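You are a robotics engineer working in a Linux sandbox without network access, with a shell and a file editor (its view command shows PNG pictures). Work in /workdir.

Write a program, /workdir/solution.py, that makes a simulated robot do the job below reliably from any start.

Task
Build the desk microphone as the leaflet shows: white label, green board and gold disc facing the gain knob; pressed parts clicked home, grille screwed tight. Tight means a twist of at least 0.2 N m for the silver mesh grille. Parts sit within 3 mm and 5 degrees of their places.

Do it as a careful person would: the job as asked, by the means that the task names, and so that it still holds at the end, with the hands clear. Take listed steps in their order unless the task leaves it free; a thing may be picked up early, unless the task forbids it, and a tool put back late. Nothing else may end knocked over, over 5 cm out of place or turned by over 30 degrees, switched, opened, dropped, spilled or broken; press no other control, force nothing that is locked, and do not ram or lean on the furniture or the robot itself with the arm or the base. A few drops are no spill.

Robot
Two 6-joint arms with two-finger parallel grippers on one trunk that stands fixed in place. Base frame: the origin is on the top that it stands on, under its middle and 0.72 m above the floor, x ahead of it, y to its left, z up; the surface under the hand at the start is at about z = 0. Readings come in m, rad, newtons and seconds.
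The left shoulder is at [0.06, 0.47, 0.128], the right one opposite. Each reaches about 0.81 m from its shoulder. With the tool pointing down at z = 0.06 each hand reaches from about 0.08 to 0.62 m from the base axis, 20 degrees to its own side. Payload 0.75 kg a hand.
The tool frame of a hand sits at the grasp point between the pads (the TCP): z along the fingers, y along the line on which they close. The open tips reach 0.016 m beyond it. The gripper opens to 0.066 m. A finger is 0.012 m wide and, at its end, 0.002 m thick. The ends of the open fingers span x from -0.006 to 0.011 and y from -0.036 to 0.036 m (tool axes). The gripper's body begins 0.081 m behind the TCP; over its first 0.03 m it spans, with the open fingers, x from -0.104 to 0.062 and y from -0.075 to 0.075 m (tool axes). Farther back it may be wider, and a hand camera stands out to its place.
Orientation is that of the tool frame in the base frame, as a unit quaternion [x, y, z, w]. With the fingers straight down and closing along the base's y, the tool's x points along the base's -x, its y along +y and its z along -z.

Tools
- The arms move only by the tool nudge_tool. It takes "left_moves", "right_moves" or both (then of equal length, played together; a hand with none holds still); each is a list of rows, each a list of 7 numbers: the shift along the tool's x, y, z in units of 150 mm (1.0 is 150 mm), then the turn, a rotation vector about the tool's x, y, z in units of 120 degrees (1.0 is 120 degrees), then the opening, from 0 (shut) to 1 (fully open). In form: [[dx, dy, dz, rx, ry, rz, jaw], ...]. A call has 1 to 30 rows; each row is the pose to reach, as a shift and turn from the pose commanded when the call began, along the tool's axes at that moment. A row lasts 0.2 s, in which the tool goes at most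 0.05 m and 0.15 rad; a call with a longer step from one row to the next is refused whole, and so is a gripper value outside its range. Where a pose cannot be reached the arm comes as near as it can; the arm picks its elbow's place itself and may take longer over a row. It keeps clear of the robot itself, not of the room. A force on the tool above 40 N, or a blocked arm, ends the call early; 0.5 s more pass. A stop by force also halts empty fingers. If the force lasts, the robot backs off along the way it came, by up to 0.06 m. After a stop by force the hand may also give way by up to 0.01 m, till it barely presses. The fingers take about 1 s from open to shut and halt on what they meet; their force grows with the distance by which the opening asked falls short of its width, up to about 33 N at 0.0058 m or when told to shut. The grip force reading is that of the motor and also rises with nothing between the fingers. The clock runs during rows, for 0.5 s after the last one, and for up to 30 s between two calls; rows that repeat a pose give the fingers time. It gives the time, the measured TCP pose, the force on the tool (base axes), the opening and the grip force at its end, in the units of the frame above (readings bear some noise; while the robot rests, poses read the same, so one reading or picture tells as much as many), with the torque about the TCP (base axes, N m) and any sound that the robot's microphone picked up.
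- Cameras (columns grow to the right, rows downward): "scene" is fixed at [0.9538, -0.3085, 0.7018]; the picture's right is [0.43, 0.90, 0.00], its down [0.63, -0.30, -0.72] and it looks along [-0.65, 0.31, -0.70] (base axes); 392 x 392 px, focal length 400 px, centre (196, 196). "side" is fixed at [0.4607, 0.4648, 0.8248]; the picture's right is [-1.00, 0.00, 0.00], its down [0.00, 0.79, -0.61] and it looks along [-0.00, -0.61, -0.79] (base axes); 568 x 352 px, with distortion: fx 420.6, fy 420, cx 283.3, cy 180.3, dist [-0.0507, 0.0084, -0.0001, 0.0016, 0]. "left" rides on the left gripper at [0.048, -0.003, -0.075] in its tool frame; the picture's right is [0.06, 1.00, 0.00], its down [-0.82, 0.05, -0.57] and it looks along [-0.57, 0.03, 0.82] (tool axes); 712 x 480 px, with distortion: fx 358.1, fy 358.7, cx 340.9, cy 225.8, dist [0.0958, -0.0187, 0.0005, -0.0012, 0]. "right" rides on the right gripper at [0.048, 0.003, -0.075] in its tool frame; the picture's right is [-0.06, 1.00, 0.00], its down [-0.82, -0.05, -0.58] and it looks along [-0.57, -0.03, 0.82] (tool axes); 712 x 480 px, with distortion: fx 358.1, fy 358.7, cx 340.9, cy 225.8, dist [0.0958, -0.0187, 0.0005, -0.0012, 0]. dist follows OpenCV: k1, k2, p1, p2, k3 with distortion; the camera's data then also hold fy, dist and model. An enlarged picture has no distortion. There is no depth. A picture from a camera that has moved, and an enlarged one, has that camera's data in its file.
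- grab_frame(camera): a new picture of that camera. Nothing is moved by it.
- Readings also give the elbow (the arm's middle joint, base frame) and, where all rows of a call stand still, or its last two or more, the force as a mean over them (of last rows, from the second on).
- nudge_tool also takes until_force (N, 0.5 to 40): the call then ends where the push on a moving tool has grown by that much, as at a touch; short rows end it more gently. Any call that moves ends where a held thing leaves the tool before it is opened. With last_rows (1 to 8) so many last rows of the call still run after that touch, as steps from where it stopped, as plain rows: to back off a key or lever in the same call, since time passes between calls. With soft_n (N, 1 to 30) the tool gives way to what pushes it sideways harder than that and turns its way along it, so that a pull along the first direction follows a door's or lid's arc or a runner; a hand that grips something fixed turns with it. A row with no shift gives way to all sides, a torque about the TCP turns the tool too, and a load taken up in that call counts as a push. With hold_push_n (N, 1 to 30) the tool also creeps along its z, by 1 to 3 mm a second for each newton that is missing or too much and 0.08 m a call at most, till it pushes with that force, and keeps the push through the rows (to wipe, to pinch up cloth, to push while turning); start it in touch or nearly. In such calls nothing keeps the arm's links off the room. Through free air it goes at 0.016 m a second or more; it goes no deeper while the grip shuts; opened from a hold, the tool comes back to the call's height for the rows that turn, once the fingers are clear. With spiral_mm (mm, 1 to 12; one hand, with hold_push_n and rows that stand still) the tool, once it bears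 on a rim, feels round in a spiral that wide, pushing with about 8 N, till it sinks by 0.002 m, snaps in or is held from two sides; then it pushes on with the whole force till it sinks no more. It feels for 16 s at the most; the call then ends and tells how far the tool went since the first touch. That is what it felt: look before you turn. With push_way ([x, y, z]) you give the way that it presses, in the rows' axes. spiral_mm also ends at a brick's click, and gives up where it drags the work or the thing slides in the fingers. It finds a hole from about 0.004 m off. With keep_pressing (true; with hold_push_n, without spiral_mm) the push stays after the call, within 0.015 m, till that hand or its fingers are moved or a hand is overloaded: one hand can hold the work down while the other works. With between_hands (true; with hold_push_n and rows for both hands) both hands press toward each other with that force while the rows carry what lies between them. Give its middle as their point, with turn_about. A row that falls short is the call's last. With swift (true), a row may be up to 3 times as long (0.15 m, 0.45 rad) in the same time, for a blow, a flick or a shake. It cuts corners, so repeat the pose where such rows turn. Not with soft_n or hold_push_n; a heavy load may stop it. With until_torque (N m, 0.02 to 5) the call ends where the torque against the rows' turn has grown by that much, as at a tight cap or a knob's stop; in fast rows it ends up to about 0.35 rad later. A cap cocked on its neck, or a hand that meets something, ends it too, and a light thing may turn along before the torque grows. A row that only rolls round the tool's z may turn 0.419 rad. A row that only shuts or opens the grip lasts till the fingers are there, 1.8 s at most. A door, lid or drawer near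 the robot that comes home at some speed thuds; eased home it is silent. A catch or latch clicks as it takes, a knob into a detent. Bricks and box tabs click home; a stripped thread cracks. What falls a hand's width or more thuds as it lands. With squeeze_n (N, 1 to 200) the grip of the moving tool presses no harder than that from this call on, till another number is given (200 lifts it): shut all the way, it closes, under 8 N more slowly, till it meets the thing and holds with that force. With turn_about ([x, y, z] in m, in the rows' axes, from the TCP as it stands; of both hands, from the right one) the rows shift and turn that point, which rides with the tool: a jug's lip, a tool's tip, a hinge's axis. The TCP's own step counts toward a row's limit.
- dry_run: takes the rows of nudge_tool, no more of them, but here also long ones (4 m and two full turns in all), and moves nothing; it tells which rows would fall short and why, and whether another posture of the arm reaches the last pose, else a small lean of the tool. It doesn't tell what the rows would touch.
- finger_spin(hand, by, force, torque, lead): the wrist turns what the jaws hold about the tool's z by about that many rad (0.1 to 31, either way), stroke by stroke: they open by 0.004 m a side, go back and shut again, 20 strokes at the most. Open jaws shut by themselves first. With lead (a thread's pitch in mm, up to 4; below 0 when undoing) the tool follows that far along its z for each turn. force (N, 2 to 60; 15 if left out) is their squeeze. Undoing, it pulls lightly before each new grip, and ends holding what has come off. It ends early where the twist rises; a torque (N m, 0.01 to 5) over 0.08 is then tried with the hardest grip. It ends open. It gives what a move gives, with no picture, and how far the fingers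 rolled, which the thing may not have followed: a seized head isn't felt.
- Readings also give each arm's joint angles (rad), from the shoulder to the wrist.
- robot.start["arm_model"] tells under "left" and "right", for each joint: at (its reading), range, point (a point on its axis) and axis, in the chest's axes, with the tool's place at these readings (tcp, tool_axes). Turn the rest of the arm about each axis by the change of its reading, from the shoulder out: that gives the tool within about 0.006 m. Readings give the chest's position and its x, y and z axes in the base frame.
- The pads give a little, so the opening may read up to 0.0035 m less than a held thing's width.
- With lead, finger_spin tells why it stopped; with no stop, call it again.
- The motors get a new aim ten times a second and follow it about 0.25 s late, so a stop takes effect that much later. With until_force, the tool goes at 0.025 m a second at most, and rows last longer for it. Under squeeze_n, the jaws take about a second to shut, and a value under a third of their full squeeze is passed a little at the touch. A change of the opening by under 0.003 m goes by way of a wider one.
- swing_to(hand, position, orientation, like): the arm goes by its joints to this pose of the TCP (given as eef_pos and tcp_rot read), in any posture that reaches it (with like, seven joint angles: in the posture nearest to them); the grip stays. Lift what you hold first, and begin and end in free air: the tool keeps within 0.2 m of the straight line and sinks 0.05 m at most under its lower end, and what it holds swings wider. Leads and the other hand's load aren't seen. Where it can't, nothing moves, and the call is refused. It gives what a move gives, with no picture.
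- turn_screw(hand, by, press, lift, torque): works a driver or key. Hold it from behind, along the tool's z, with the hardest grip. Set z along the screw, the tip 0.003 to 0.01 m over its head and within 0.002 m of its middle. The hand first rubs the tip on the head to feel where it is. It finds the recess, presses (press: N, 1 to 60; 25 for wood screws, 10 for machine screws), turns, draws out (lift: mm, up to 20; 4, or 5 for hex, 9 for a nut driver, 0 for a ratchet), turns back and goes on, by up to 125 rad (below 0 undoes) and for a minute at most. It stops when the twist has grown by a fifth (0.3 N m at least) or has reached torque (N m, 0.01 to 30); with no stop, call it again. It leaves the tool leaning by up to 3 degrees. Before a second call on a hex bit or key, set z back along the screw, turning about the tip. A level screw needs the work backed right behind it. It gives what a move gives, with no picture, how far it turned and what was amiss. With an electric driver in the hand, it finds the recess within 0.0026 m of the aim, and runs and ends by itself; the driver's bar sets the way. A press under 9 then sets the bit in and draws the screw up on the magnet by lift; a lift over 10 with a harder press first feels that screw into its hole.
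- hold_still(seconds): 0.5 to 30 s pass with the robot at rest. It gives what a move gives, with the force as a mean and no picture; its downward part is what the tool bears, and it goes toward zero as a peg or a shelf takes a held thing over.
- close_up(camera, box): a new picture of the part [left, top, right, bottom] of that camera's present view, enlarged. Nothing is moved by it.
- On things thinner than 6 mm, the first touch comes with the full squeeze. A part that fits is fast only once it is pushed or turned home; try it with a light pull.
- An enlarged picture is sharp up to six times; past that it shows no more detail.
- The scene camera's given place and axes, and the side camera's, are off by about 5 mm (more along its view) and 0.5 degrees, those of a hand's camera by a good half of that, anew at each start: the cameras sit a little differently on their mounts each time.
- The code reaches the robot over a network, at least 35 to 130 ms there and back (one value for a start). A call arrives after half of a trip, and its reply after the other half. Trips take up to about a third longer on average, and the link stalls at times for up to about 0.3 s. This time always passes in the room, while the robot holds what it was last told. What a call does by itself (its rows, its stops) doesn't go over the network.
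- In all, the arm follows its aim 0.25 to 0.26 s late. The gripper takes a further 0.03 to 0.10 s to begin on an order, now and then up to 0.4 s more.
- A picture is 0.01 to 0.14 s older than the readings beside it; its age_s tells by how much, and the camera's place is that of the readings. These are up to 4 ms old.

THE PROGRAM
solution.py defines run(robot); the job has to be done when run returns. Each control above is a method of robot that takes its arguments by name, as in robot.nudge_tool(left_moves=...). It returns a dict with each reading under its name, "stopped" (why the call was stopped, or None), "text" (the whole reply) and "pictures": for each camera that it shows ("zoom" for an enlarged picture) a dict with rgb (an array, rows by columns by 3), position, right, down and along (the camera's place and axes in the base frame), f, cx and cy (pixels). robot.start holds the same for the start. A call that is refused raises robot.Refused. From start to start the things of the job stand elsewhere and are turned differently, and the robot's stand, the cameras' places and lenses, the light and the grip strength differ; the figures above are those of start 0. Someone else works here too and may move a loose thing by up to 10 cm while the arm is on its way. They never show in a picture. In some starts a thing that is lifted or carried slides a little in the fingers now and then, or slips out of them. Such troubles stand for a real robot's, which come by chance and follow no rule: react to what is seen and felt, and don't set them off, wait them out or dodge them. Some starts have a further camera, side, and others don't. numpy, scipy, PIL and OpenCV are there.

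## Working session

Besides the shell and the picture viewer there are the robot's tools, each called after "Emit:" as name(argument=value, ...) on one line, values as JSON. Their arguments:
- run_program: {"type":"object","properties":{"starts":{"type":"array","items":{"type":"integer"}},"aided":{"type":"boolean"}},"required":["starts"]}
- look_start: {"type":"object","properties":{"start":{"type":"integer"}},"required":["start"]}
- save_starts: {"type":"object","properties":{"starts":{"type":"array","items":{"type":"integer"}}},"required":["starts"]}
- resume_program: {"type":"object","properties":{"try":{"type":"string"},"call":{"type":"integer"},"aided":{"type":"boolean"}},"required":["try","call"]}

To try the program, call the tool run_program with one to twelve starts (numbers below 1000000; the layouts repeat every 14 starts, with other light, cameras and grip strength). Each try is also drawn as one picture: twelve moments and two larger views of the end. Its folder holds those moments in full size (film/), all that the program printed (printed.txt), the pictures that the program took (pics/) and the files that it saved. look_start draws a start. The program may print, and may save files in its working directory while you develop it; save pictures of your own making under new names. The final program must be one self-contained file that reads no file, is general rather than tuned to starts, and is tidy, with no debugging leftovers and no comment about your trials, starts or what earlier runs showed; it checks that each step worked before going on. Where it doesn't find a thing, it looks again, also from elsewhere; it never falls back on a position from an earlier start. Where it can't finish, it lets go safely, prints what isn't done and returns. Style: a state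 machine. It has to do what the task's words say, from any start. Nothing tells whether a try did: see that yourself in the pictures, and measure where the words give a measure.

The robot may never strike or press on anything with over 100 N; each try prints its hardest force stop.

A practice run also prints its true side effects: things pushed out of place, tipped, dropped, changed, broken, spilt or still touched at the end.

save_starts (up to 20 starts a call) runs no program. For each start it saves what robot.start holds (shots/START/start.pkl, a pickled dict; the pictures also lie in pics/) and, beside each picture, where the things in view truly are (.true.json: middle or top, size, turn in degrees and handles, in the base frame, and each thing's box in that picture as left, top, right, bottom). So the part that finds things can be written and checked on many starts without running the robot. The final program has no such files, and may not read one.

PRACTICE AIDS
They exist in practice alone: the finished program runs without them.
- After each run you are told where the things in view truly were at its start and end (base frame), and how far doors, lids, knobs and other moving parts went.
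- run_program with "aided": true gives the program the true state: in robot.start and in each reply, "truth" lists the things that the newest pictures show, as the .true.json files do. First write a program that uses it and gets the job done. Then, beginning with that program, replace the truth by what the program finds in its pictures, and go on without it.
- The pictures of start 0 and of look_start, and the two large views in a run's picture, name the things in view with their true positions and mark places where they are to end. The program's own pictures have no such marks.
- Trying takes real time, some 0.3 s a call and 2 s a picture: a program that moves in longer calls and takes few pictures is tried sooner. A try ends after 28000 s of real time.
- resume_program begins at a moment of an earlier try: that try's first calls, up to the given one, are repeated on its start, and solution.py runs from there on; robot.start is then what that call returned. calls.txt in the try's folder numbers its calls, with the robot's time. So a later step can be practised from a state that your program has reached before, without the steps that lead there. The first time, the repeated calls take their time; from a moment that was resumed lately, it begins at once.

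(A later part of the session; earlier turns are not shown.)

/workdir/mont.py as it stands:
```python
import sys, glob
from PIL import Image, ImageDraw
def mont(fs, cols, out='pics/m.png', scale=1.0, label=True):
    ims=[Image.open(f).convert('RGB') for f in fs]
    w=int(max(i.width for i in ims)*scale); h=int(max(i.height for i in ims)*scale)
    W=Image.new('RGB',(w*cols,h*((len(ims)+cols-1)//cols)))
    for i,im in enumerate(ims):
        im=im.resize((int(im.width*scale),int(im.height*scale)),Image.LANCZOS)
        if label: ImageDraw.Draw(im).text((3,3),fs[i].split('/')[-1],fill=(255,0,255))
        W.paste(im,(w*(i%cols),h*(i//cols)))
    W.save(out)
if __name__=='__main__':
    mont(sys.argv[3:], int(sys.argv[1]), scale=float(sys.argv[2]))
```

```bash
cd /workdir; grep -n "STATE\|SETBACK\|SAID\|TRUTH" runs/026_start0/log.txt | cut -c1-170 | head -150
```

```text
1:0 t0 STATE search ['knob'] None
17:30 t10 STATE choose ['knob'] None
20:33 t37 STATE approach ['knob'] right
22:35 t41 STATE grasp ['knob'] right
28:51 t58 STATE carry ['knob'] right
31:54 t62 STATE align ['knob'] right
41:67 t75 STATE enter ['knob'] right
51:73 t82 STATE press ['knob'] right
52:      SAID 74 heard: snap
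56:75 t84 STATE release ['knob'] right
57:79 t92 STATE inspect ['knob'] right
61:81 t92 STATE choose ['knob'] right
62:81 t92 STATE advance ['knob'] right
63:81 t92 STATE choose ['mount'] right
64:81 t92 STATE approach ['mount'] right
66:83 t96 STATE grasp ['mount'] right
67:      TRUTH 84 black shock mount [0.446, -0.186, 0.023] -> [0.506, -0.14, 0.023] yaw 136.0 134.0 tilt 0
69:  SETBACK the camera has lost the shock mount
70:85 t99 STATE recover ['mount'] right
71:89 t106 STATE choose ['mount'] right
72:89 t106 STATE approach ['mount'] right
75:  SETBACK the shock mount has shifted
76:92 t108 STATE recover ['mount'] right
77:96 t115 STATE choose ['mount'] right
78:96 t115 STATE approach ['mount'] right
80:98 t118 STATE grasp ['mount'] right
86:113 t135 STATE carry ['mount'] right
89:116 t140 STATE align ['mount'] right
93:118 t143 STATE enter ['mount'] right
100:122 t148 STATE press ['mount'] right
104:      SAID 125 heard: snap
108:126 t153 STATE release ['mount'] right
109:130 t161 STATE inspect ['mount'] right
113:132 t161 STATE choose ['mount'] right
114:132 t161 STATE advance ['mount'] right
115:132 t161 STATE choose ['chassis'] right
116:132 t161 STATE approach ['chassis'] right
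118:134 t165 STATE grasp ['chassis'] right
124:150 t183 STATE carry ['chassis'] right
127:153 t187 STATE align ['chassis'] right
137:169 t204 STATE enter ['chassis'] right
150:  SETBACK the chassis has caught on a rim
151:177 t215 STATE recover ['chassis'] right
152:178 t218 STATE choose ['chassis'] right
153:178 t218 STATE carry ['chassis'] right
156:181 t220 STATE align ['chassis'] right
160:183 t223 STATE enter ['chassis'] right
164:185 t226 STATE press ['chassis'] right
168:      SAID 188 heard: snap
172:189 t230 STATE release ['chassis'] right
173:193 t238 STATE inspect ['chassis'] right
177:195 t238 STATE choose ['chassis'] right
178:195 t238 STATE advance ['chassis'] right
179:195 t238 STATE choose ['tube'] right
180:195 t238 STATE approach ['tube'] right
182:197 t244 STATE grasp ['tube'] right
188:208 t257 STATE carry ['tube'] right
191:211 t261 STATE align ['tube'] right
198:220 t271 STATE enter ['tube'] right
205:224 t276 STATE align ['tube'] right
218:233 t287 STATE enter ['tube'] right
222:235 t290 STATE press ['tube'] right
226:237 t293 STATE release ['tube'] right
227:241 t301 STATE inspect ['tube'] right
231:243 t301 STATE choose ['tube'] right
232:243 t301 STATE advance ['tube'] right
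233:243 t301 STATE choose ['ring'] right
236:247 t312 STATE approach ['ring'] left
238:249 t318 STATE grasp ['ring'] left
244:265 t335 STATE carry ['ring'] left
247:268 t342 STATE align ['ring'] left
263:294 t370 STATE enter ['ring'] left
270:298 t374 STATE press ['ring'] left
277:302 t379 STATE release ['ring'] left
278:306 t387 STATE inspect ['ring'] left
282:308 t387 STATE choose ['ring'] left
283:308 t387 STATE advance ['ring'] left
284:308 t387 STATE choose ['capsule'] left
285:309 t394 STATE approach ['capsule'] right
287:311 t400 STATE grasp ['capsule'] right
293:324 t414 STATE carry ['capsule'] right
296:327 t418 STATE align ['capsule'] right
312:353 t445 STATE enter ['capsule'] right
316:355 t447 STATE press ['capsule'] right
320:      SAID 358 heard: snap
324:359 t452 STATE release ['capsule'] right
325:363 t460 STATE inspect ['capsule'] right
329:365 t460 STATE choose ['capsule'] right
330:365 t460 STATE advance ['capsule'] right
331:365 t460 STATE choose ['grille'] right
332:365 t460 STATE approach ['grille'] right
334:368 t470 STATE grasp ['grille'] right
340:380 t483 STATE carry ['grille'] right
343:383 t488 STATE align ['grille'] right
350:388 t494 STATE enter ['grille'] right
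354:390 t496 STATE align ['grille'] right
370:409 t515 STATE enter ['grille'] right
374:411 t518 STATE press ['grille'] right
378:413 t520 STATE release ['grille'] right
379:417 t528 STATE inspect ['grille'] right
383:419 t528 STATE choose ['grille'] right
384:419 t528 STATE screw ['grille'] right
389:435 t547 STATE turn ['grille'] right
390:      SAID 469 stopped in row 6 (right hand): the torque grew by the amount asked; the commanded pose is now the measured one
391:476 t677 STATE check_thread ['grille'] right
395:480 t681 STATE advance ['grille'] right
396:480 t681 STATE choose ['foam'] right
397:481 t687 STATE approach ['foam'] left
399:484 t697 STATE grasp ['foam'] left
405:495 t710 STATE carry ['foam'] left
408:499 t719 STATE align ['foam'] left
415:508 t729 STATE enter ['foam'] left
428:  SETBACK the foam windscreen has caught on a rim
429:516 t738 STATE recover ['foam'] left
430:517 t741 STATE choose ['foam'] left
431:517 t741 STATE carry ['foam'] left
434:520 t744 STATE align ['foam'] left
450:541 t765 STATE enter ['foam'] left
454:543 t770 STATE press ['foam'] left
474:  SETBACK the foam windscreen doesn't slide down
475:555 t786 STATE recover ['foam'] left
476:556 t789 STATE choose ['foam'] left
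477:556 t789 STATE carry ['foam'] left
481:  SETBACK the desk stand isn't where it was
482:560 t794 STATE recover ['foam'] left
483:561 t797 STATE choose ['foam'] left
484:561 t797 STATE search ['foam'] left
486:576 t803 STATE choose ['foam'] left
487:576 t803 STATE carry ['foam'] left
491:580 t816 STATE align ['foam'] left
498:589 t827 STATE enter ['foam'] left
511:  SETBACK the foam windscreen has caught on a rim
512:597 t837 STATE recover ['foam'] left
513:597 t837 STATE recover ['foam'] left
514:598 t840 STATE choose ['foam'] left
515:598 t840 STATE carry ['foam'] left
516:598 t840 STATE recover ['foam'] left
517:      TRUTH 599 microphone desk stand [0.36, -0.074, 0.037] -> [0.359, -0.078, 0.043] yaw 136.0 136.0 tilt 6
518:      TRUTH 599 blue body tube [0.36, -0.074, 0.124] -> [0.36, -0.086, 0.13] yaw 162.0 162.0 tilt 6
519:      TRUTH 599 gold trim ring [0.359, -0.074, 0.154] -> [0.359, -0.089, 0.159] yaw -138.0 -138.0 tilt 6
520:      TRUTH 599 orange gain knob [0.388, -0.045, 0.032] -> [0.387, -0.048, 0.04] yaw 160.0 160.0 tilt 6
521:      TRUTH 599 black shock mount [0.36, -0.074, 0.073] -> [0.359, -0.081, 0.079] yaw 137.0 138.0 tilt 6
522:      TRUTH 599 microphone chassis [0.36, -0.074, 0.126] -> [0.36, -0.087, 0.132] yaw 136.0 137.0 tilt 6
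523:      TRUTH 599 gold microphone capsule [0.36, -0.074, 0.187] -> [0.36, -0.093, 0.192] yaw 137.0 138.0 tilt 6
524:      TRUTH 599 silver mesh grille [0.36, -0.074, 0.188] -> [0.36, -0.093, 0.193] yaw 74.0 75.0 tilt 6
525:599 t842 STATE choose ['foam'] left
526:599 t842 STATE carry ['foam'] left
527:599 t842 STATE recover ['foam'] left
528:599 t842 STATE recover ['foam'] left
529:600 t845 STATE choose ['foam'] left
```

```bash
cd /workdir && sed -n '1,60p;124,176p' runs/026_start0/log.txt | cut -c1-130
```

```text
0 t0 STATE search ['knob'] None
    16 identify s0.49 n374 d 1.0 -1.8 -0.1 0.0 -0.1 0.9
    17 identify s0.48 n371 d -16.8 8.6 -0.0 0.0 -0.1 0.9
    18 identify s0.42 n624 d 3.5 0.6 -0.0 0.1 -0.0 0.8
    19 identify s0.77 n126 d 0.5 -1.7 -0.3 0.0 -0.0 0.0
    20 identify s0.50 n226 d 0.7 -1.7 -0.1 0.0 0.1 -0.0
    21 identify s0.00 n217 d 0.5 -0.9 -0.0 0.0 0.0 -0.0
    22 identify s0.03 n225 d 5.0 -9.1 -0.0 0.0 0.0 -0.0
    23 identify s0.05 n245 d 1.6 1.2 0.0 -0.0 0.0 0.0
    24 identify s0.06 n214 d 4.3 1.9 -0.0 0.0 0.0 0.0
    25 identify s0.04 n213 d -3.4 5.9 0.0 -0.0 -0.0 0.0
    26 identify s0.64 n506 d 0.1 -1.1 -0.2 0.0 -0.1 1.0
    27 identify s0.55 n316 d 2.1 -0.4 -0.2 0.1 -0.1 0.0
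    28 identify s0.48 n180 d 0.6 -0.2 -0.0 -0.0 0.0 1.7
    29 identify s0.65 n224 d -1.1 -0.2 -0.1 0.0 -0.1 0.0
    30 identify s0.69 n82 d 0.7 0.3 0.0 0.0 0.0 0.0
30 t10 STATE choose ['knob'] None
    32 calibrate s0.74 n318 d -0.5 -2.2 -1.1 0.0 -0.3 0.1
    33 discover s0.73 n297 d -2.9 -20.6 -8.8 -3.4 -1.1 4.1
33 t37 STATE approach ['knob'] right
    35 discover s0.48 n182 d -0.9 -1.5 3.2 -0.1 0.2 -0.1
35 t41 STATE grasp ['knob'] right
    37 follow_up s0.44 n303 d 0.1 -0.8 -0.2 -0.2 0.1 0.0
    39 follow_up s0.46 n316 d 0.3 -0.6 -0.5 -0.4 -0.1 0.0
    48 follow_up s0.46 n326 d -0.1 -0.1 0.3 0.0 0.0 -0.0
    51 refit_held s0.57 n227 d 0.3 -0.5 -0.7 -0.3 -0.8 0.0
    51 refit_held s0.57 n226 d 0.5 -0.5 -0.8 -0.2 -0.9 -0.0
51 t58 STATE carry ['knob'] right
    53 refit_held s0.54 n224 d 0.2 0.4 -0.3 0.3 0.1 0.0
    54 discover s0.66 n214 d 0.3 -0.2 -1.4 0.2 -0.2 0.7
54 t62 STATE align ['knob'] right
    56 refit_held s0.60 n125 d -0.1 -0.1 0.1 0.1 -0.0 0.0
    56 measure s0.57 n278 d 0.1 -1.1 0.4 -0.0 0.0 -0.6
  REL 0.2 0.3 13.8 -0.3 -0.1 0.0 F [-3. -4. -1.] w 0.0166 true z 14 xy [1. 0.] tilt 0
    60 refit_held s0.60 n120 d 0.0 0.1 -0.1 0.1 -0.0 0.0
    60 measure s0.61 n294 d -0.1 -0.0 -0.1 -0.0 0.0 0.1
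  REL -0.4 -2.0 14.3 -1.0 0.1 0.0 F [ 1.  2. -0.] w 0.0166 true z 14 xy [-0. -2.] tilt 1
    67 refit_held s0.59 n120 d 0.1 0.1 -0.1 0.1 -0.1 0.0
    67 measure s0.61 n295 d -0.1 -0.0 0.1 -0.0 0.0 -0.0
  REL -0.1 -1.9 14.2 -1.1 0.0 0.0 F [2. 2. 1.] w 0.0166 true z 14 xy [-0. -2.] tilt 1
67 t75 STATE enter ['knob'] right
    69 refit_held s0.59 n116 d -0.1 -0.2 0.2 -0.2 0.0 -0.0
    69 measure s0.58 n275 d 0.2 -0.1 -0.3 0.0 -0.0 -0.0
  REL -0.4 -0.9 6.3 -0.3 0.3 0.0 F [-5. -6.  5.] w 0.0166 true z 6 xy [-1. -1.] tilt 0
    71 refit_held s0.66 n104 d 0.0 0.1 -0.1 0.1 -0.0 0.0
    71 measure s0.58 n276 d 0.1 0.1 0.0 -0.0 0.0 -0.1
  REL 0.0 0.5 5.2 0.0 0.2 -0.0 F [-2. -2. -0.] w 0.0166 true z 5 xy [0. 1.] tilt 0
    73 refit_held s0.65 n101 d -0.0 -0.0 0.0 -0.0 0.0 -0.0
    73 measure s0.56 n284 d -0.0 -0.2 -0.1 0.0 0.0 -0.1
  REL 0.1 0.6 1.5 0.6 0.1 -0.0 F [-3. -4.  1.] w 0.0166 true z 1 xy [0. 1.] tilt 1
73 t82 STATE press ['knob'] right
      SAID 74 heard: snap
    75 refit_held s0.67 n98 d 0.0 -0.0 0.0 0.1 -0.1 -0.0
    75 measure s0.56 n284 d 0.1 0.0 0.2 -0.0 0.0 -0.1
  REL 0.2 -0.0 -0.0 0.3 0.0 -0.0 F [2. 3. 5.] w 0.0166 true z -1 xy [ 0. -0.] tilt 1
75 t84 STATE release ['knob'] right
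79 t92 STATE inspect ['knob'] right
    80 discover s0.75 n272 d -0.5 -0.2 -0.4 0.1 -0.0 -0.4
    81 seated s0.80 n292 d -0.1 -0.1 0.2 0.0 -0.1 0.0
    81 seated s0.52 n160 d -0.2 -0.4 0.8 0.1 0.0 0.0
150 t183 STATE carry ['chassis'] right
    152 refit_held s0.54 n629 d 0.1 0.0 -0.0 -0.0 -0.0 -0.2
    153 discover s0.80 n110 d 0.2 0.3 -2.0 -0.5 -0.1 0.0
153 t187 STATE align ['chassis'] right
    155 refit_held s0.57 n633 d -0.0 0.0 -0.0 -0.0 0.0 0.1
    155 measure s0.76 n67 d -0.2 -0.1 0.8 -0.2 0.5 0.0
  REL 0.1 -1.1 13.6 -0.9 0.1 -0.1 F [2. 5. 2.] w 0.0389 true z 13 xy [-0. -1.] tilt 0
    162 refit_held s0.57 n633 d 0.0 0.0 -0.0 0.0 0.0 -0.0
    162 measure s0.74 n76 d 0.0 -0.2 0.1 -0.0 0.0 -0.0
  REL -1.1 -0.0 12.5 -0.7 0.3 -0.2 F [-1. -2. -2.] w 0.0389 true z 13 xy [-1. -1.] tilt 0
    169 refit_held s0.57 n636 d 0.0 0.0 0.0 0.0 0.0 0.0
    169 measure s0.76 n66 d 0.1 -0.0 0.1 0.0 -0.0 0.0
  REL -0.1 -1.0 15.0 -0.8 0.2 0.4 F [-2. -2. -1.] w 0.0389 true z 15 xy [-0. -1.] tilt 0
169 t204 STATE enter ['chassis'] right
    171 refit_held s0.57 n634 d -0.0 -0.0 -0.0 -0.0 0.0 -0.1
    171 measure s0.75 n74 d 0.0 0.1 0.2 0.0 -0.0 -0.0
  REL -1.3 -1.5 11.8 -0.5 0.5 0.2 F [-5. -5.  7.] w 0.0389 true z 12 xy [-1. -2.] tilt 0
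    173 refit_held s0.56 n654 d 1.2 1.2 0.0 0.8 -0.8 -0.0
    173 measure s0.73 n82 d -0.1 -0.3 0.1 0.0 -0.0 -0.0
  REL -1.3 -1.6 11.7 -1.1 0.5 0.3 F [-5. -7. -2.] w 0.0389 true z 12 xy [-1. -2.] tilt 1
    175 refit_held s0.57 n672 d 1.5 1.5 0.0 1.0 -1.0 -0.1
    175 measure s0.73 n95 d -0.1 -0.3 -0.2 0.0 -0.0 0.0
  REL -1.2 -1.8 11.5 -1.2 0.5 0.1 F [-5. -7.  2.] w 0.0389 true z 11 xy [-0. -1.] tilt 1
    177 refit_held s0.57 n712 d 2.3 2.1 0.1 1.5 -1.6 -0.3
    177 measure s0.70 n119 d -0.2 -0.0 0.2 0.1 -0.1 -0.0
  REL -1.2 -2.0 11.2 -1.9 0.5 0.1 F [-6. -6.  7.] w 0.0389 true z 11 xy [-1. -1.] tilt 1
  SETBACK the chassis has caught on a rim
177 t215 STATE recover ['chassis'] right
178 t218 STATE choose ['chassis'] right
178 t218 STATE carry ['chassis'] right
    180 refit_held s0.56 n728 d 0.5 0.5 0.1 0.4 -0.4 -0.1
    181 discover s0.84 n116 d -0.7 0.0 -0.6 -0.2 -0.3 0.0
181 t220 STATE align ['chassis'] right
    183 refit_held s0.56 n728 d 0.0 0.0 0.0 0.0 -0.0 0.1
    183 measure s0.72 n123 d -0.2 -0.5 0.8 0.0 0.3 0.0
  REL 0.6 -0.4 14.0 -0.6 -0.0 -0.1 F [-2. -3. -2.] w 0.0389 true z 14 xy [1. 1.] tilt 0
183 t223 STATE enter ['chassis'] right
    185 refit_held s0.56 n726 d -0.1 -0.0 -0.0 -0.0 0.0 -0.0
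    185 measure s0.69 n154 d 0.3 0.0 0.5 -0.2 0.1 0.0
  REL 0.2 -0.3 5.5 0.1 0.1 -0.1 F [-1. -0.  2.] w 0.0389 true z 5 xy [ 1. -1.] tilt 1
185 t226 STATE press ['chassis'] right
    187 refit_held s0.55 n728 d 0.0 -0.0 0.0 0.0 -0.0 -0.0
    187 measure s0.69 n169 d -0.0 -0.1 -0.0 -0.0 0.0 -0.0
  REL 0.1 -0.0 1.2 0.5 0.1 -0.2 F [1. 1. 4.] w 0.0389 true z 1 xy [ 1. -1.] tilt 1
      SAID 188 heard: snap
    189 refit_held s0.55 n733 d 0.5 0.6 -0.0 0.4 -0.3 -0.1
    189 measure s0.68 n178 d -0.0 -0.0 -0.2 -0.0 0.0 -0.0
  REL -0.0 -0.2 -0.2 0.0 0.1 -0.2 F [ 3.  5. 15.] w 0.0389 true z -0 xy [0. 0.] tilt 0
189 t230 STATE release ['chassis'] right
193 t238 STATE inspect ['chassis'] right
    194 discover s0.59 n632 d -0.8 -0.3 0.6 -0.2 -0.0 -0.0
    195 seated s0.70 n150 d 0.2 0.2 -0.1 -0.1 0.2 -0.0
    195 seated s0.59 n557 d 0.1 0.1 0.2 0.4 -0.4 -0.0
```

```bash
cd /workdir && sed -n '397,514p' runs/026_start0/log.txt | cut -c1-130
```

```text
481 t687 STATE approach ['foam'] left
    484 discover s0.84 n250 d -1.1 -3.7 -0.1 0.1 -0.1 0.2
484 t697 STATE grasp ['foam'] left
    486 follow_up s0.79 n304 d -0.0 0.8 -0.0 0.1 -0.1 0.0
    488 follow_up s0.73 n284 d 0.0 0.2 -0.1 0.0 -0.0 -0.0
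    492 follow_up s0.74 n246 d -0.1 0.1 0.2 0.0 -0.0 0.0
    495 refit_held s0.78 n246 d -0.6 0.8 0.2 -0.0 0.2 0.0
    495 refit_held s0.78 n246 d -0.6 0.8 0.2 -0.0 0.2 0.0
495 t710 STATE carry ['foam'] left
    498 refit_held s0.73 n250 d -0.0 0.0 -0.1 -0.0 0.0 -0.0
    499 discover s0.37 n42 d -10.6 -11.7 1.4 -0.4 0.2 -0.5
499 t719 STATE align ['foam'] left
    501 refit_held s0.74 n242 d -0.0 0.0 -0.0 0.0 0.0 -0.0
    501 measure s0.04 n90 d 0.5 -0.8 0.9 0.6 -0.0 0.1
  REL 1.9 1.2 56.5 0.1 0.3 -0.0 F [-7. 12. -5.] w 0.0565 true z 58 xy [ 1. 18.] tilt 1
    508 refit_held s0.71 n242 d -0.0 -0.0 0.0 -0.0 0.0 -0.0
    508 measure s0.06 n79 d -0.9 -1.2 0.4 0.3 -0.2 -0.0
  REL 1.2 -0.4 53.2 -0.4 0.8 0.0 F [-5.  8. -4.] w 0.0566 true z 55 xy [ 1. 16.] tilt 1
508 t729 STATE enter ['foam'] left
    510 refit_held s0.68 n242 d -0.0 0.0 -0.0 0.0 0.0 0.0
    510 measure s0.25 n34 d -0.3 -1.0 0.7 0.4 -0.1 -0.0
  REL -0.7 1.2 45.0 -0.3 0.1 0.0 F [0. 2. 3.] w 0.0566 true z 47 xy [-1. 18.] tilt 0
    512 refit_held s0.65 n242 d 0.0 0.0 0.0 0.0 -0.0 0.0
    512 measure s0.26 n34 d -0.5 -0.6 0.4 0.4 -0.2 -0.0
  REL -0.2 0.9 44.8 -0.5 0.1 0.0 F [-0. -0.  6.] w 0.0566 true z 47 xy [-1. 18.] tilt 0
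    514 refit_held s0.67 n242 d 0.0 -0.0 0.0 -0.0 0.0 -0.0
    514 measure s0.28 n35 d -1.5 -0.4 0.5 0.2 -0.3 -0.0
  REL 0.3 0.7 44.5 -0.8 0.4 0.0 F [ 2. -3. 12.] w 0.0566 true z 46 xy [-0. 18.] tilt 0
    516 refit_held s0.64 n242 d -0.0 0.0 0.0 0.1 0.1 0.0
    516 measure s0.29 n35 d -1.2 -0.5 -0.2 0.3 -0.5 -0.0
  REL 0.9 0.6 44.5 -1.2 0.3 0.0 F [-1.  3. 15.] w 0.0566 true z 46 xy [ 0. 18.] tilt 1
  SETBACK the foam windscreen has caught on a rim
516 t738 STATE recover ['foam'] left
517 t741 STATE choose ['foam'] left
517 t741 STATE carry ['foam'] left
    519 refit_held s0.72 n251 d 0.0 0.0 -0.0 0.0 0.0 -0.0
    520 discover s0.45 n36 d 18.6 -1.7 0.9 -0.2 -0.7 0.5
520 t744 STATE align ['foam'] left
    522 refit_held s0.71 n242 d 0.0 -0.0 0.0 -0.1 -0.1 -0.0
    522 measure s0.03 n80 d -0.0 -0.5 1.1 0.5 0.2 0.0
  REL -1.2 -1.5 55.1 0.3 0.9 -0.0 F [ 5. -8.  3.] w 0.0566 true z 57 xy [-15.   4.] tilt 1
    526 refit_held s0.72 n242 d -0.0 -0.0 -0.0 0.0 0.0 0.0
    526 measure s0.03 n81 d 0.4 -0.2 1.1 0.3 0.3 0.0
  REL 0.4 -0.8 55.8 0.5 0.4 -0.0 F [-5. 10. -4.] w 0.0566 true z 58 xy [-14.   4.] tilt 1
    532 refit_held s0.70 n242 d -0.0 0.0 -0.0 0.0 0.0 -0.0
    532 measure s0.34 n34 d -0.7 -2.0 2.6 1.0 0.4 0.0
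  REL 1.5 -3.1 46.5 0.7 1.5 -0.0 F [ 5. -9.  4.] w 0.0566 true z 51 xy [-14.   4.] tilt 1
    539 refit_held s0.75 n242 d -0.0 0.0 0.0 0.1 0.1 -0.0
    539 measure s0.03 n29 d -0.2 -0.1 -0.0 0.0 -0.1 -0.0
  REL 2.6 -2.8 74.6 0.9 2.4 -0.0 F [ 3. -4.  3.] w 0.0566 true z 78 xy [-12.   5.] tilt 2
    541 refit_held s0.75 n242 d -0.0 0.0 -0.0 0.0 0.0 0.0
    541 measure s0.02 n34 d 0.2 0.2 -0.1 -0.0 0.1 0.0
  REL 3.8 -2.2 73.8 1.1 2.0 -0.0 F [ 4. -7.  4.] w 0.0566 true z 78 xy [-11.   6.] tilt 2
541 t765 STATE enter ['foam'] left
    543 refit_held s0.68 n242 d -0.0 0.0 0.0 -0.0 -0.0 0.0
    543 measure s0.16 n19 d 0.3 0.2 0.0 -0.0 0.0 0.0
  REL -0.2 0.6 42.4 0.2 -0.6 0.0 F [-1.  3.  1.] w 0.0566 true z 47 xy [-17.   9.] tilt 1
543 t770 STATE press ['foam'] left
    545 refit_held s0.61 n257 d -0.5 0.8 0.1 3.1 2.2 0.0
    545 measure s0.15 n19 d -1.9 -0.6 -0.1 0.0 0.0 0.0
  REL -0.9 0.2 40.9 -0.2 -1.1 0.0 F [-4.  7.  5.] w 0.0566 true z 44 xy [-18.   9.] tilt 2
    547 refit_held s0.62 n241 d -0.6 1.0 0.1 4.1 2.6 0.0
    547 measure s0.26 n36 d -2.2 0.2 -1.2 -0.1 -0.3 -0.0
  REL 0.8 -1.3 40.1 -0.7 -2.3 0.0 F [-4.  7.  5.] w 0.0565 true z 43 xy [-17.   7.] tilt 3
    549 refit_held s0.62 n255 d -0.9 1.3 0.1 5.3 3.5 0.1
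    549 measure s0.25 n30 d -2.1 -0.1 -1.5 -0.1 0.0 0.0
  REL 1.4 -2.1 39.5 -1.3 -3.3 0.0 F [ 3. -4. 11.] w 0.0564 true z 42 xy [-17.   7.] tilt 4
    551 refit_held s0.58 n230 d -0.8 1.3 0.2 5.2 3.2 0.0
    551 measure s0.30 n35 d -2.2 1.1 -0.5 -0.1 0.3 0.1
  REL -1.5 -2.9 39.7 -1.5 -3.4 0.0 F [-3.  6.  9.] w 0.0562 true z 42 xy [-18.   7.] tilt 4
    553 refit_held s0.63 n233 d -0.4 0.7 0.0 2.3 1.4 0.0
    553 measure s0.39 n35 d 0.1 -0.0 -0.2 -0.0 0.1 0.0
  REL -0.2 -3.5 41.2 -0.3 0.0 0.0 F [-1.  1.  8.] w 0.0562 true z 46 xy [-14.   6.] tilt 0
    555 refit_held s0.43 n214 d -0.4 0.4 0.0 2.2 2.1 -0.0
    555 refit_held s0.43 n212 d -0.5 0.6 -0.0 2.4 2.3 -0.0
    555 measure s0.51 n51 d -0.1 -0.5 -1.5 -1.2 0.6 0.1
  REL -2.3 -2.6 40.2 -0.9 -0.9 0.0 F [-1.  1.  9.] w 0.0561 true z 41 xy [-18.   7.] tilt 5
  SETBACK the foam windscreen doesn't slide down
555 t786 STATE recover ['foam'] left
556 t789 STATE choose ['foam'] left
556 t789 STATE carry ['foam'] left
    558 refit_held s0.78 n276 d 0.4 1.3 0.3 4.1 -1.7 -0.0
    559 discover s0.22 n84 d -4.2 -0.6 1.8 -0.3 -0.0 -0.3
    560 discover s0.26 n112 d -34.5 -30.1 1.3 0.4 0.4 -0.9
  SETBACK the desk stand isn't where it was
560 t794 STATE recover ['foam'] left
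561 t797 STATE choose ['foam'] left
561 t797 STATE search ['foam'] left
    576 identify s0.53 n657 d -0.1 -1.8 -0.1 0.1 -0.0 -2.9
576 t803 STATE choose ['foam'] left
576 t803 STATE carry ['foam'] left
    579 refit_held s0.41 n280 d -0.7 -0.1 -1.6 -0.7 1.6 0.0
    579 refit_held s0.42 n271 d -0.6 -3.2 -0.2 -3.6 -0.8 0.0
    580 discover s0.59 n110 d -1.7 -1.1 -2.7 0.5 0.2 -0.1
580 t816 STATE align ['foam'] left
    582 refit_held s0.47 n199 d 0.2 0.0 0.1 0.2 -0.4 -0.0
    582 measure s0.61 n157 d -0.0 0.2 -0.4 -0.1 0.0 -0.0
  REL 1.6 1.6 54.3 -0.6 0.5 0.0 F [-2.  3. -1.] w 0.0559 true z 49 xy [1. 5.] tilt 9
    589 refit_held s0.47 n200 d 0.2 0.1 -0.0 0.2 -0.5 0.0
    589 measure s0.57 n94 d -0.0 0.3 0.3 -0.1 -0.1 -0.0
  REL 1.9 0.2 59.0 -0.2 1.0 0.0 F [-7.  6. -3.] w 0.0559 true z 55 xy [2. 2.] tilt 8
589 t827 STATE enter ['foam'] left
    591 refit_held s0.75 n184 d 1.3 1.9 0.7 5.7 -3.8 -0.1
    591 measure s0.60 n132 d 0.4 -1.6 0.0 0.3 -0.1 0.0
  REL 1.0 -3.3 46.7 -6.2 -1.6 0.0 F [-8.  8.  3.] w 0.0559 true z 41 xy [-1.  3.] tilt 7
    593 refit_held s0.69 n171 d 0.1 0.2 0.0 0.5 -0.2 -0.0
    593 measure s0.53 n96 d -0.0 -0.5 -1.4 -0.1 0.4 -0.0
  REL 0.7 -0.9 44.4 -2.0 -0.6 0.0 F [-1.  2.  6.] w 0.0559 true z 41 xy [-1.  3.] tilt 2
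    595 refit_held s0.70 n171 d 0.1 0.4 0.1 1.3 -0.3 -0.0
    595 measure s0.55 n98 d -0.1 0.0 -0.1 -0.0 0.1 0.0
  REL 0.7 -1.1 44.0 -1.8 -1.4 0.0 F [-0.  0. 12.] w 0.0559 true z 40 xy [-2.  2.] tilt 2
    597 refit_held s0.70 n166 d 0.2 0.8 0.3 2.8 -0.6 -0.1
    597 measure s0.59 n98 d -0.0 -0.2 -1.5 -0.1 0.0 0.0
  REL 0.9 -1.2 45.1 -2.8 -2.9 0.0 F [ 2. -0. 16.] w 0.0559 true z 39 xy [-3.  3.] tilt 4
  SETBACK the foam windscreen has caught on a rim
597 t837 STATE recover ['foam'] left
597 t837 STATE recover ['foam'] left
598 t840 STATE choose ['foam'] left
```

```bash
cd /workdir/runs/026_start0 && ls pics | wc -l; ls pics | sed 's/^[0-9]*_//' | sort | uniq -c; du -sh . ; df -h /workdir | tail -1; awk '{print $4}' calls.txt | sort | uniq -c; ls -l --time-style=full-iso st | awk '{print $7,$9}' | cut -c1-8,19- | tr '\n' ' ' | cut -c1-900; cd /workdir; python3 mont.py 3 0.5 runs/026_start0/o/0499_*disc*.jpg runs/026_start0/o/0501_*meas*.jpg runs/026_start0/o/0580_*disc*.jpg runs/026_start0/o/0383_*disc*.jpg runs/026_start0/o/0211_*disc*.jpg runs/026_start0/o/0153_*disc*.jpg runs/026_start0/o/0327_*disc*.jpg runs/026_start0/o/0268_*disc*.jpg runs/026_start0/o/0116_*disc*.jpg
```

```text
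446
      1 left.json
      1 left.png
      1 right.json
      1 right.png
      1 scene.json
      1 scene.png
      1 side.json
      1 side.png
    219 zoom.json
    219 zoom.png
209M	.
/dev/vda        252G  2.3G   79G   3% /
    219 close_up
    382 nudge_tool
  15:38:40 0030.pkl 15:38:53 0035.pkl 15:39:18 0051.pkl 15:39:29 0054.pkl 15:40:14 0073.pkl 15:40:31 0079.pkl 15:40:34 0081.pkl 15:40:40 0083.pkl 15:40:45 0085.pkl 15:40:51 0089.pkl 15:40:57 0092.pkl 15:41:03 0096.pkl 15:41:08 0098.pkl 15:41:33 0113.pkl 15:41:43 0116.pkl 15:42:02 0122.pkl 15:42:25 0130.pkl 15:42:28 0132.pkl 15:42:33 0134.pkl 15:42:58 0150.pkl 15:43:08 0153.pkl 15:44:04 0177.pkl 15:44:09 0178.pkl 15:44:16 0181.pkl 15:44:26 0185.pkl 15:44:49 0193.pkl 15:44:53 0195.pkl 15:44:59 0197.pkl 15:45:18 0208.pkl 15:45:27 0211.pkl 15:45:55 0224.pkl 15:46:28 0235.pkl 15:46:44 0241.pkl 15:46:47 0243.pkl 15:47:04 0249.pkl 15:47:26 0265.pkl 15:47:38 0268.pkl 15:48:39 0298.pkl 15:49:06 0306.pkl 15:49:09 0308.pkl 15:49:22 0311.pkl 15:49:43 0324.pkl 15:49:52 0327.pkl 15:50:35 0355.pkl 15:50:56 0363.pkl 15:50:59 0365.pkl 15:51:07 0368.pkl 15:51:26 0380.pkl 15:51:35 0383.pkl 15:51:48 0390.pk
```

View /workdir/pics/m.png

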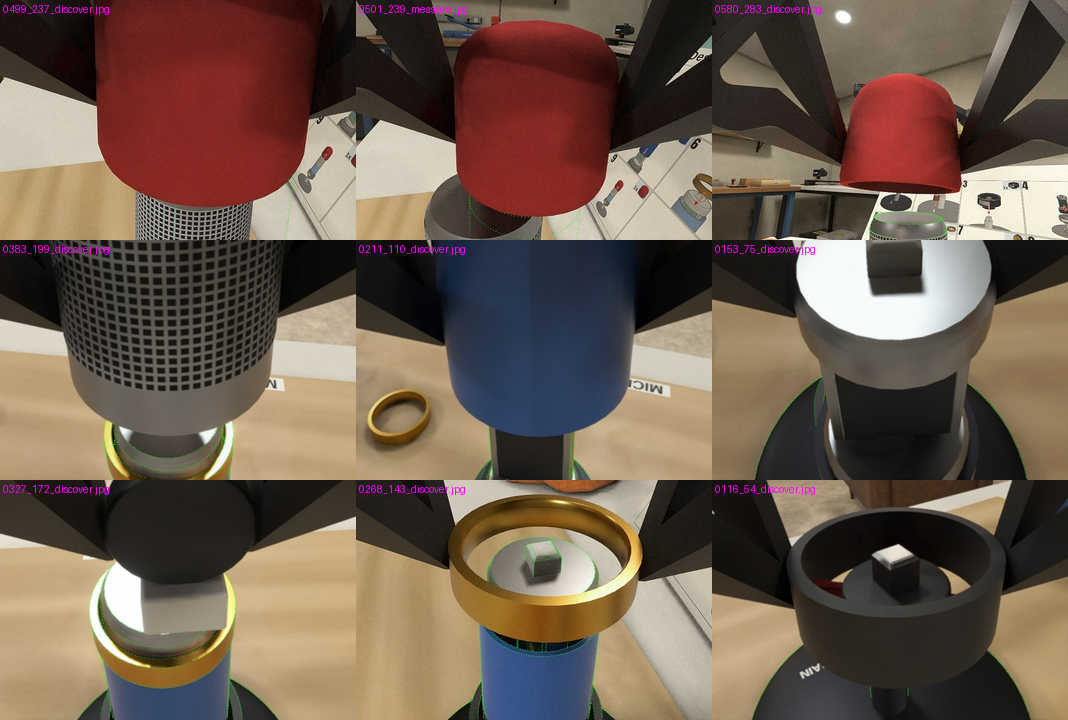

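```bash
cd /workdir && ls && wc -l *.py
```

```text
__pycache__
arm.py
bench.py
data.py
dev.py
devrun.py
df2.py
dimfit.py
fits1.pkl
job.py
mont.py
parts.py
pics
runs
search.py
shapes_dev.py
shots
solution.py
start0
sv.py
t1.py
t10.py
t11.py
t12.py
t13.py
t14.py
t15.py
t16.py
t17.py
t18.py
t2.py
t3.py
t4.py
t5.py
t6.py
t7.py
t8.py
t9.py
vision.py
xp.py
   371 arm.py
   247 bench.py
    12 data.py
    74 dev.py
    67 devrun.py
    38 df2.py
    41 dimfit.py
   415 job.py
    13 mont.py
    46 parts.py
   156 search.py
    57 shapes_dev.py
     3 solution.py
     7 sv.py
    20 t1.py
    12 t10.py
    27 t11.py
    17 t12.py
     8 t13.py
     5 t14.py
    11 t15.py
    10 t16.py
    16 t17.py
    14 t18.py
    46 t2.py
    13 t3.py
    27 t4.py
    45 t5.py
     6 t6.py
    20 t7.py
    27 t8.py
    11 t9.py
   414 vision.py
   139 xp.py
  2435 total
```

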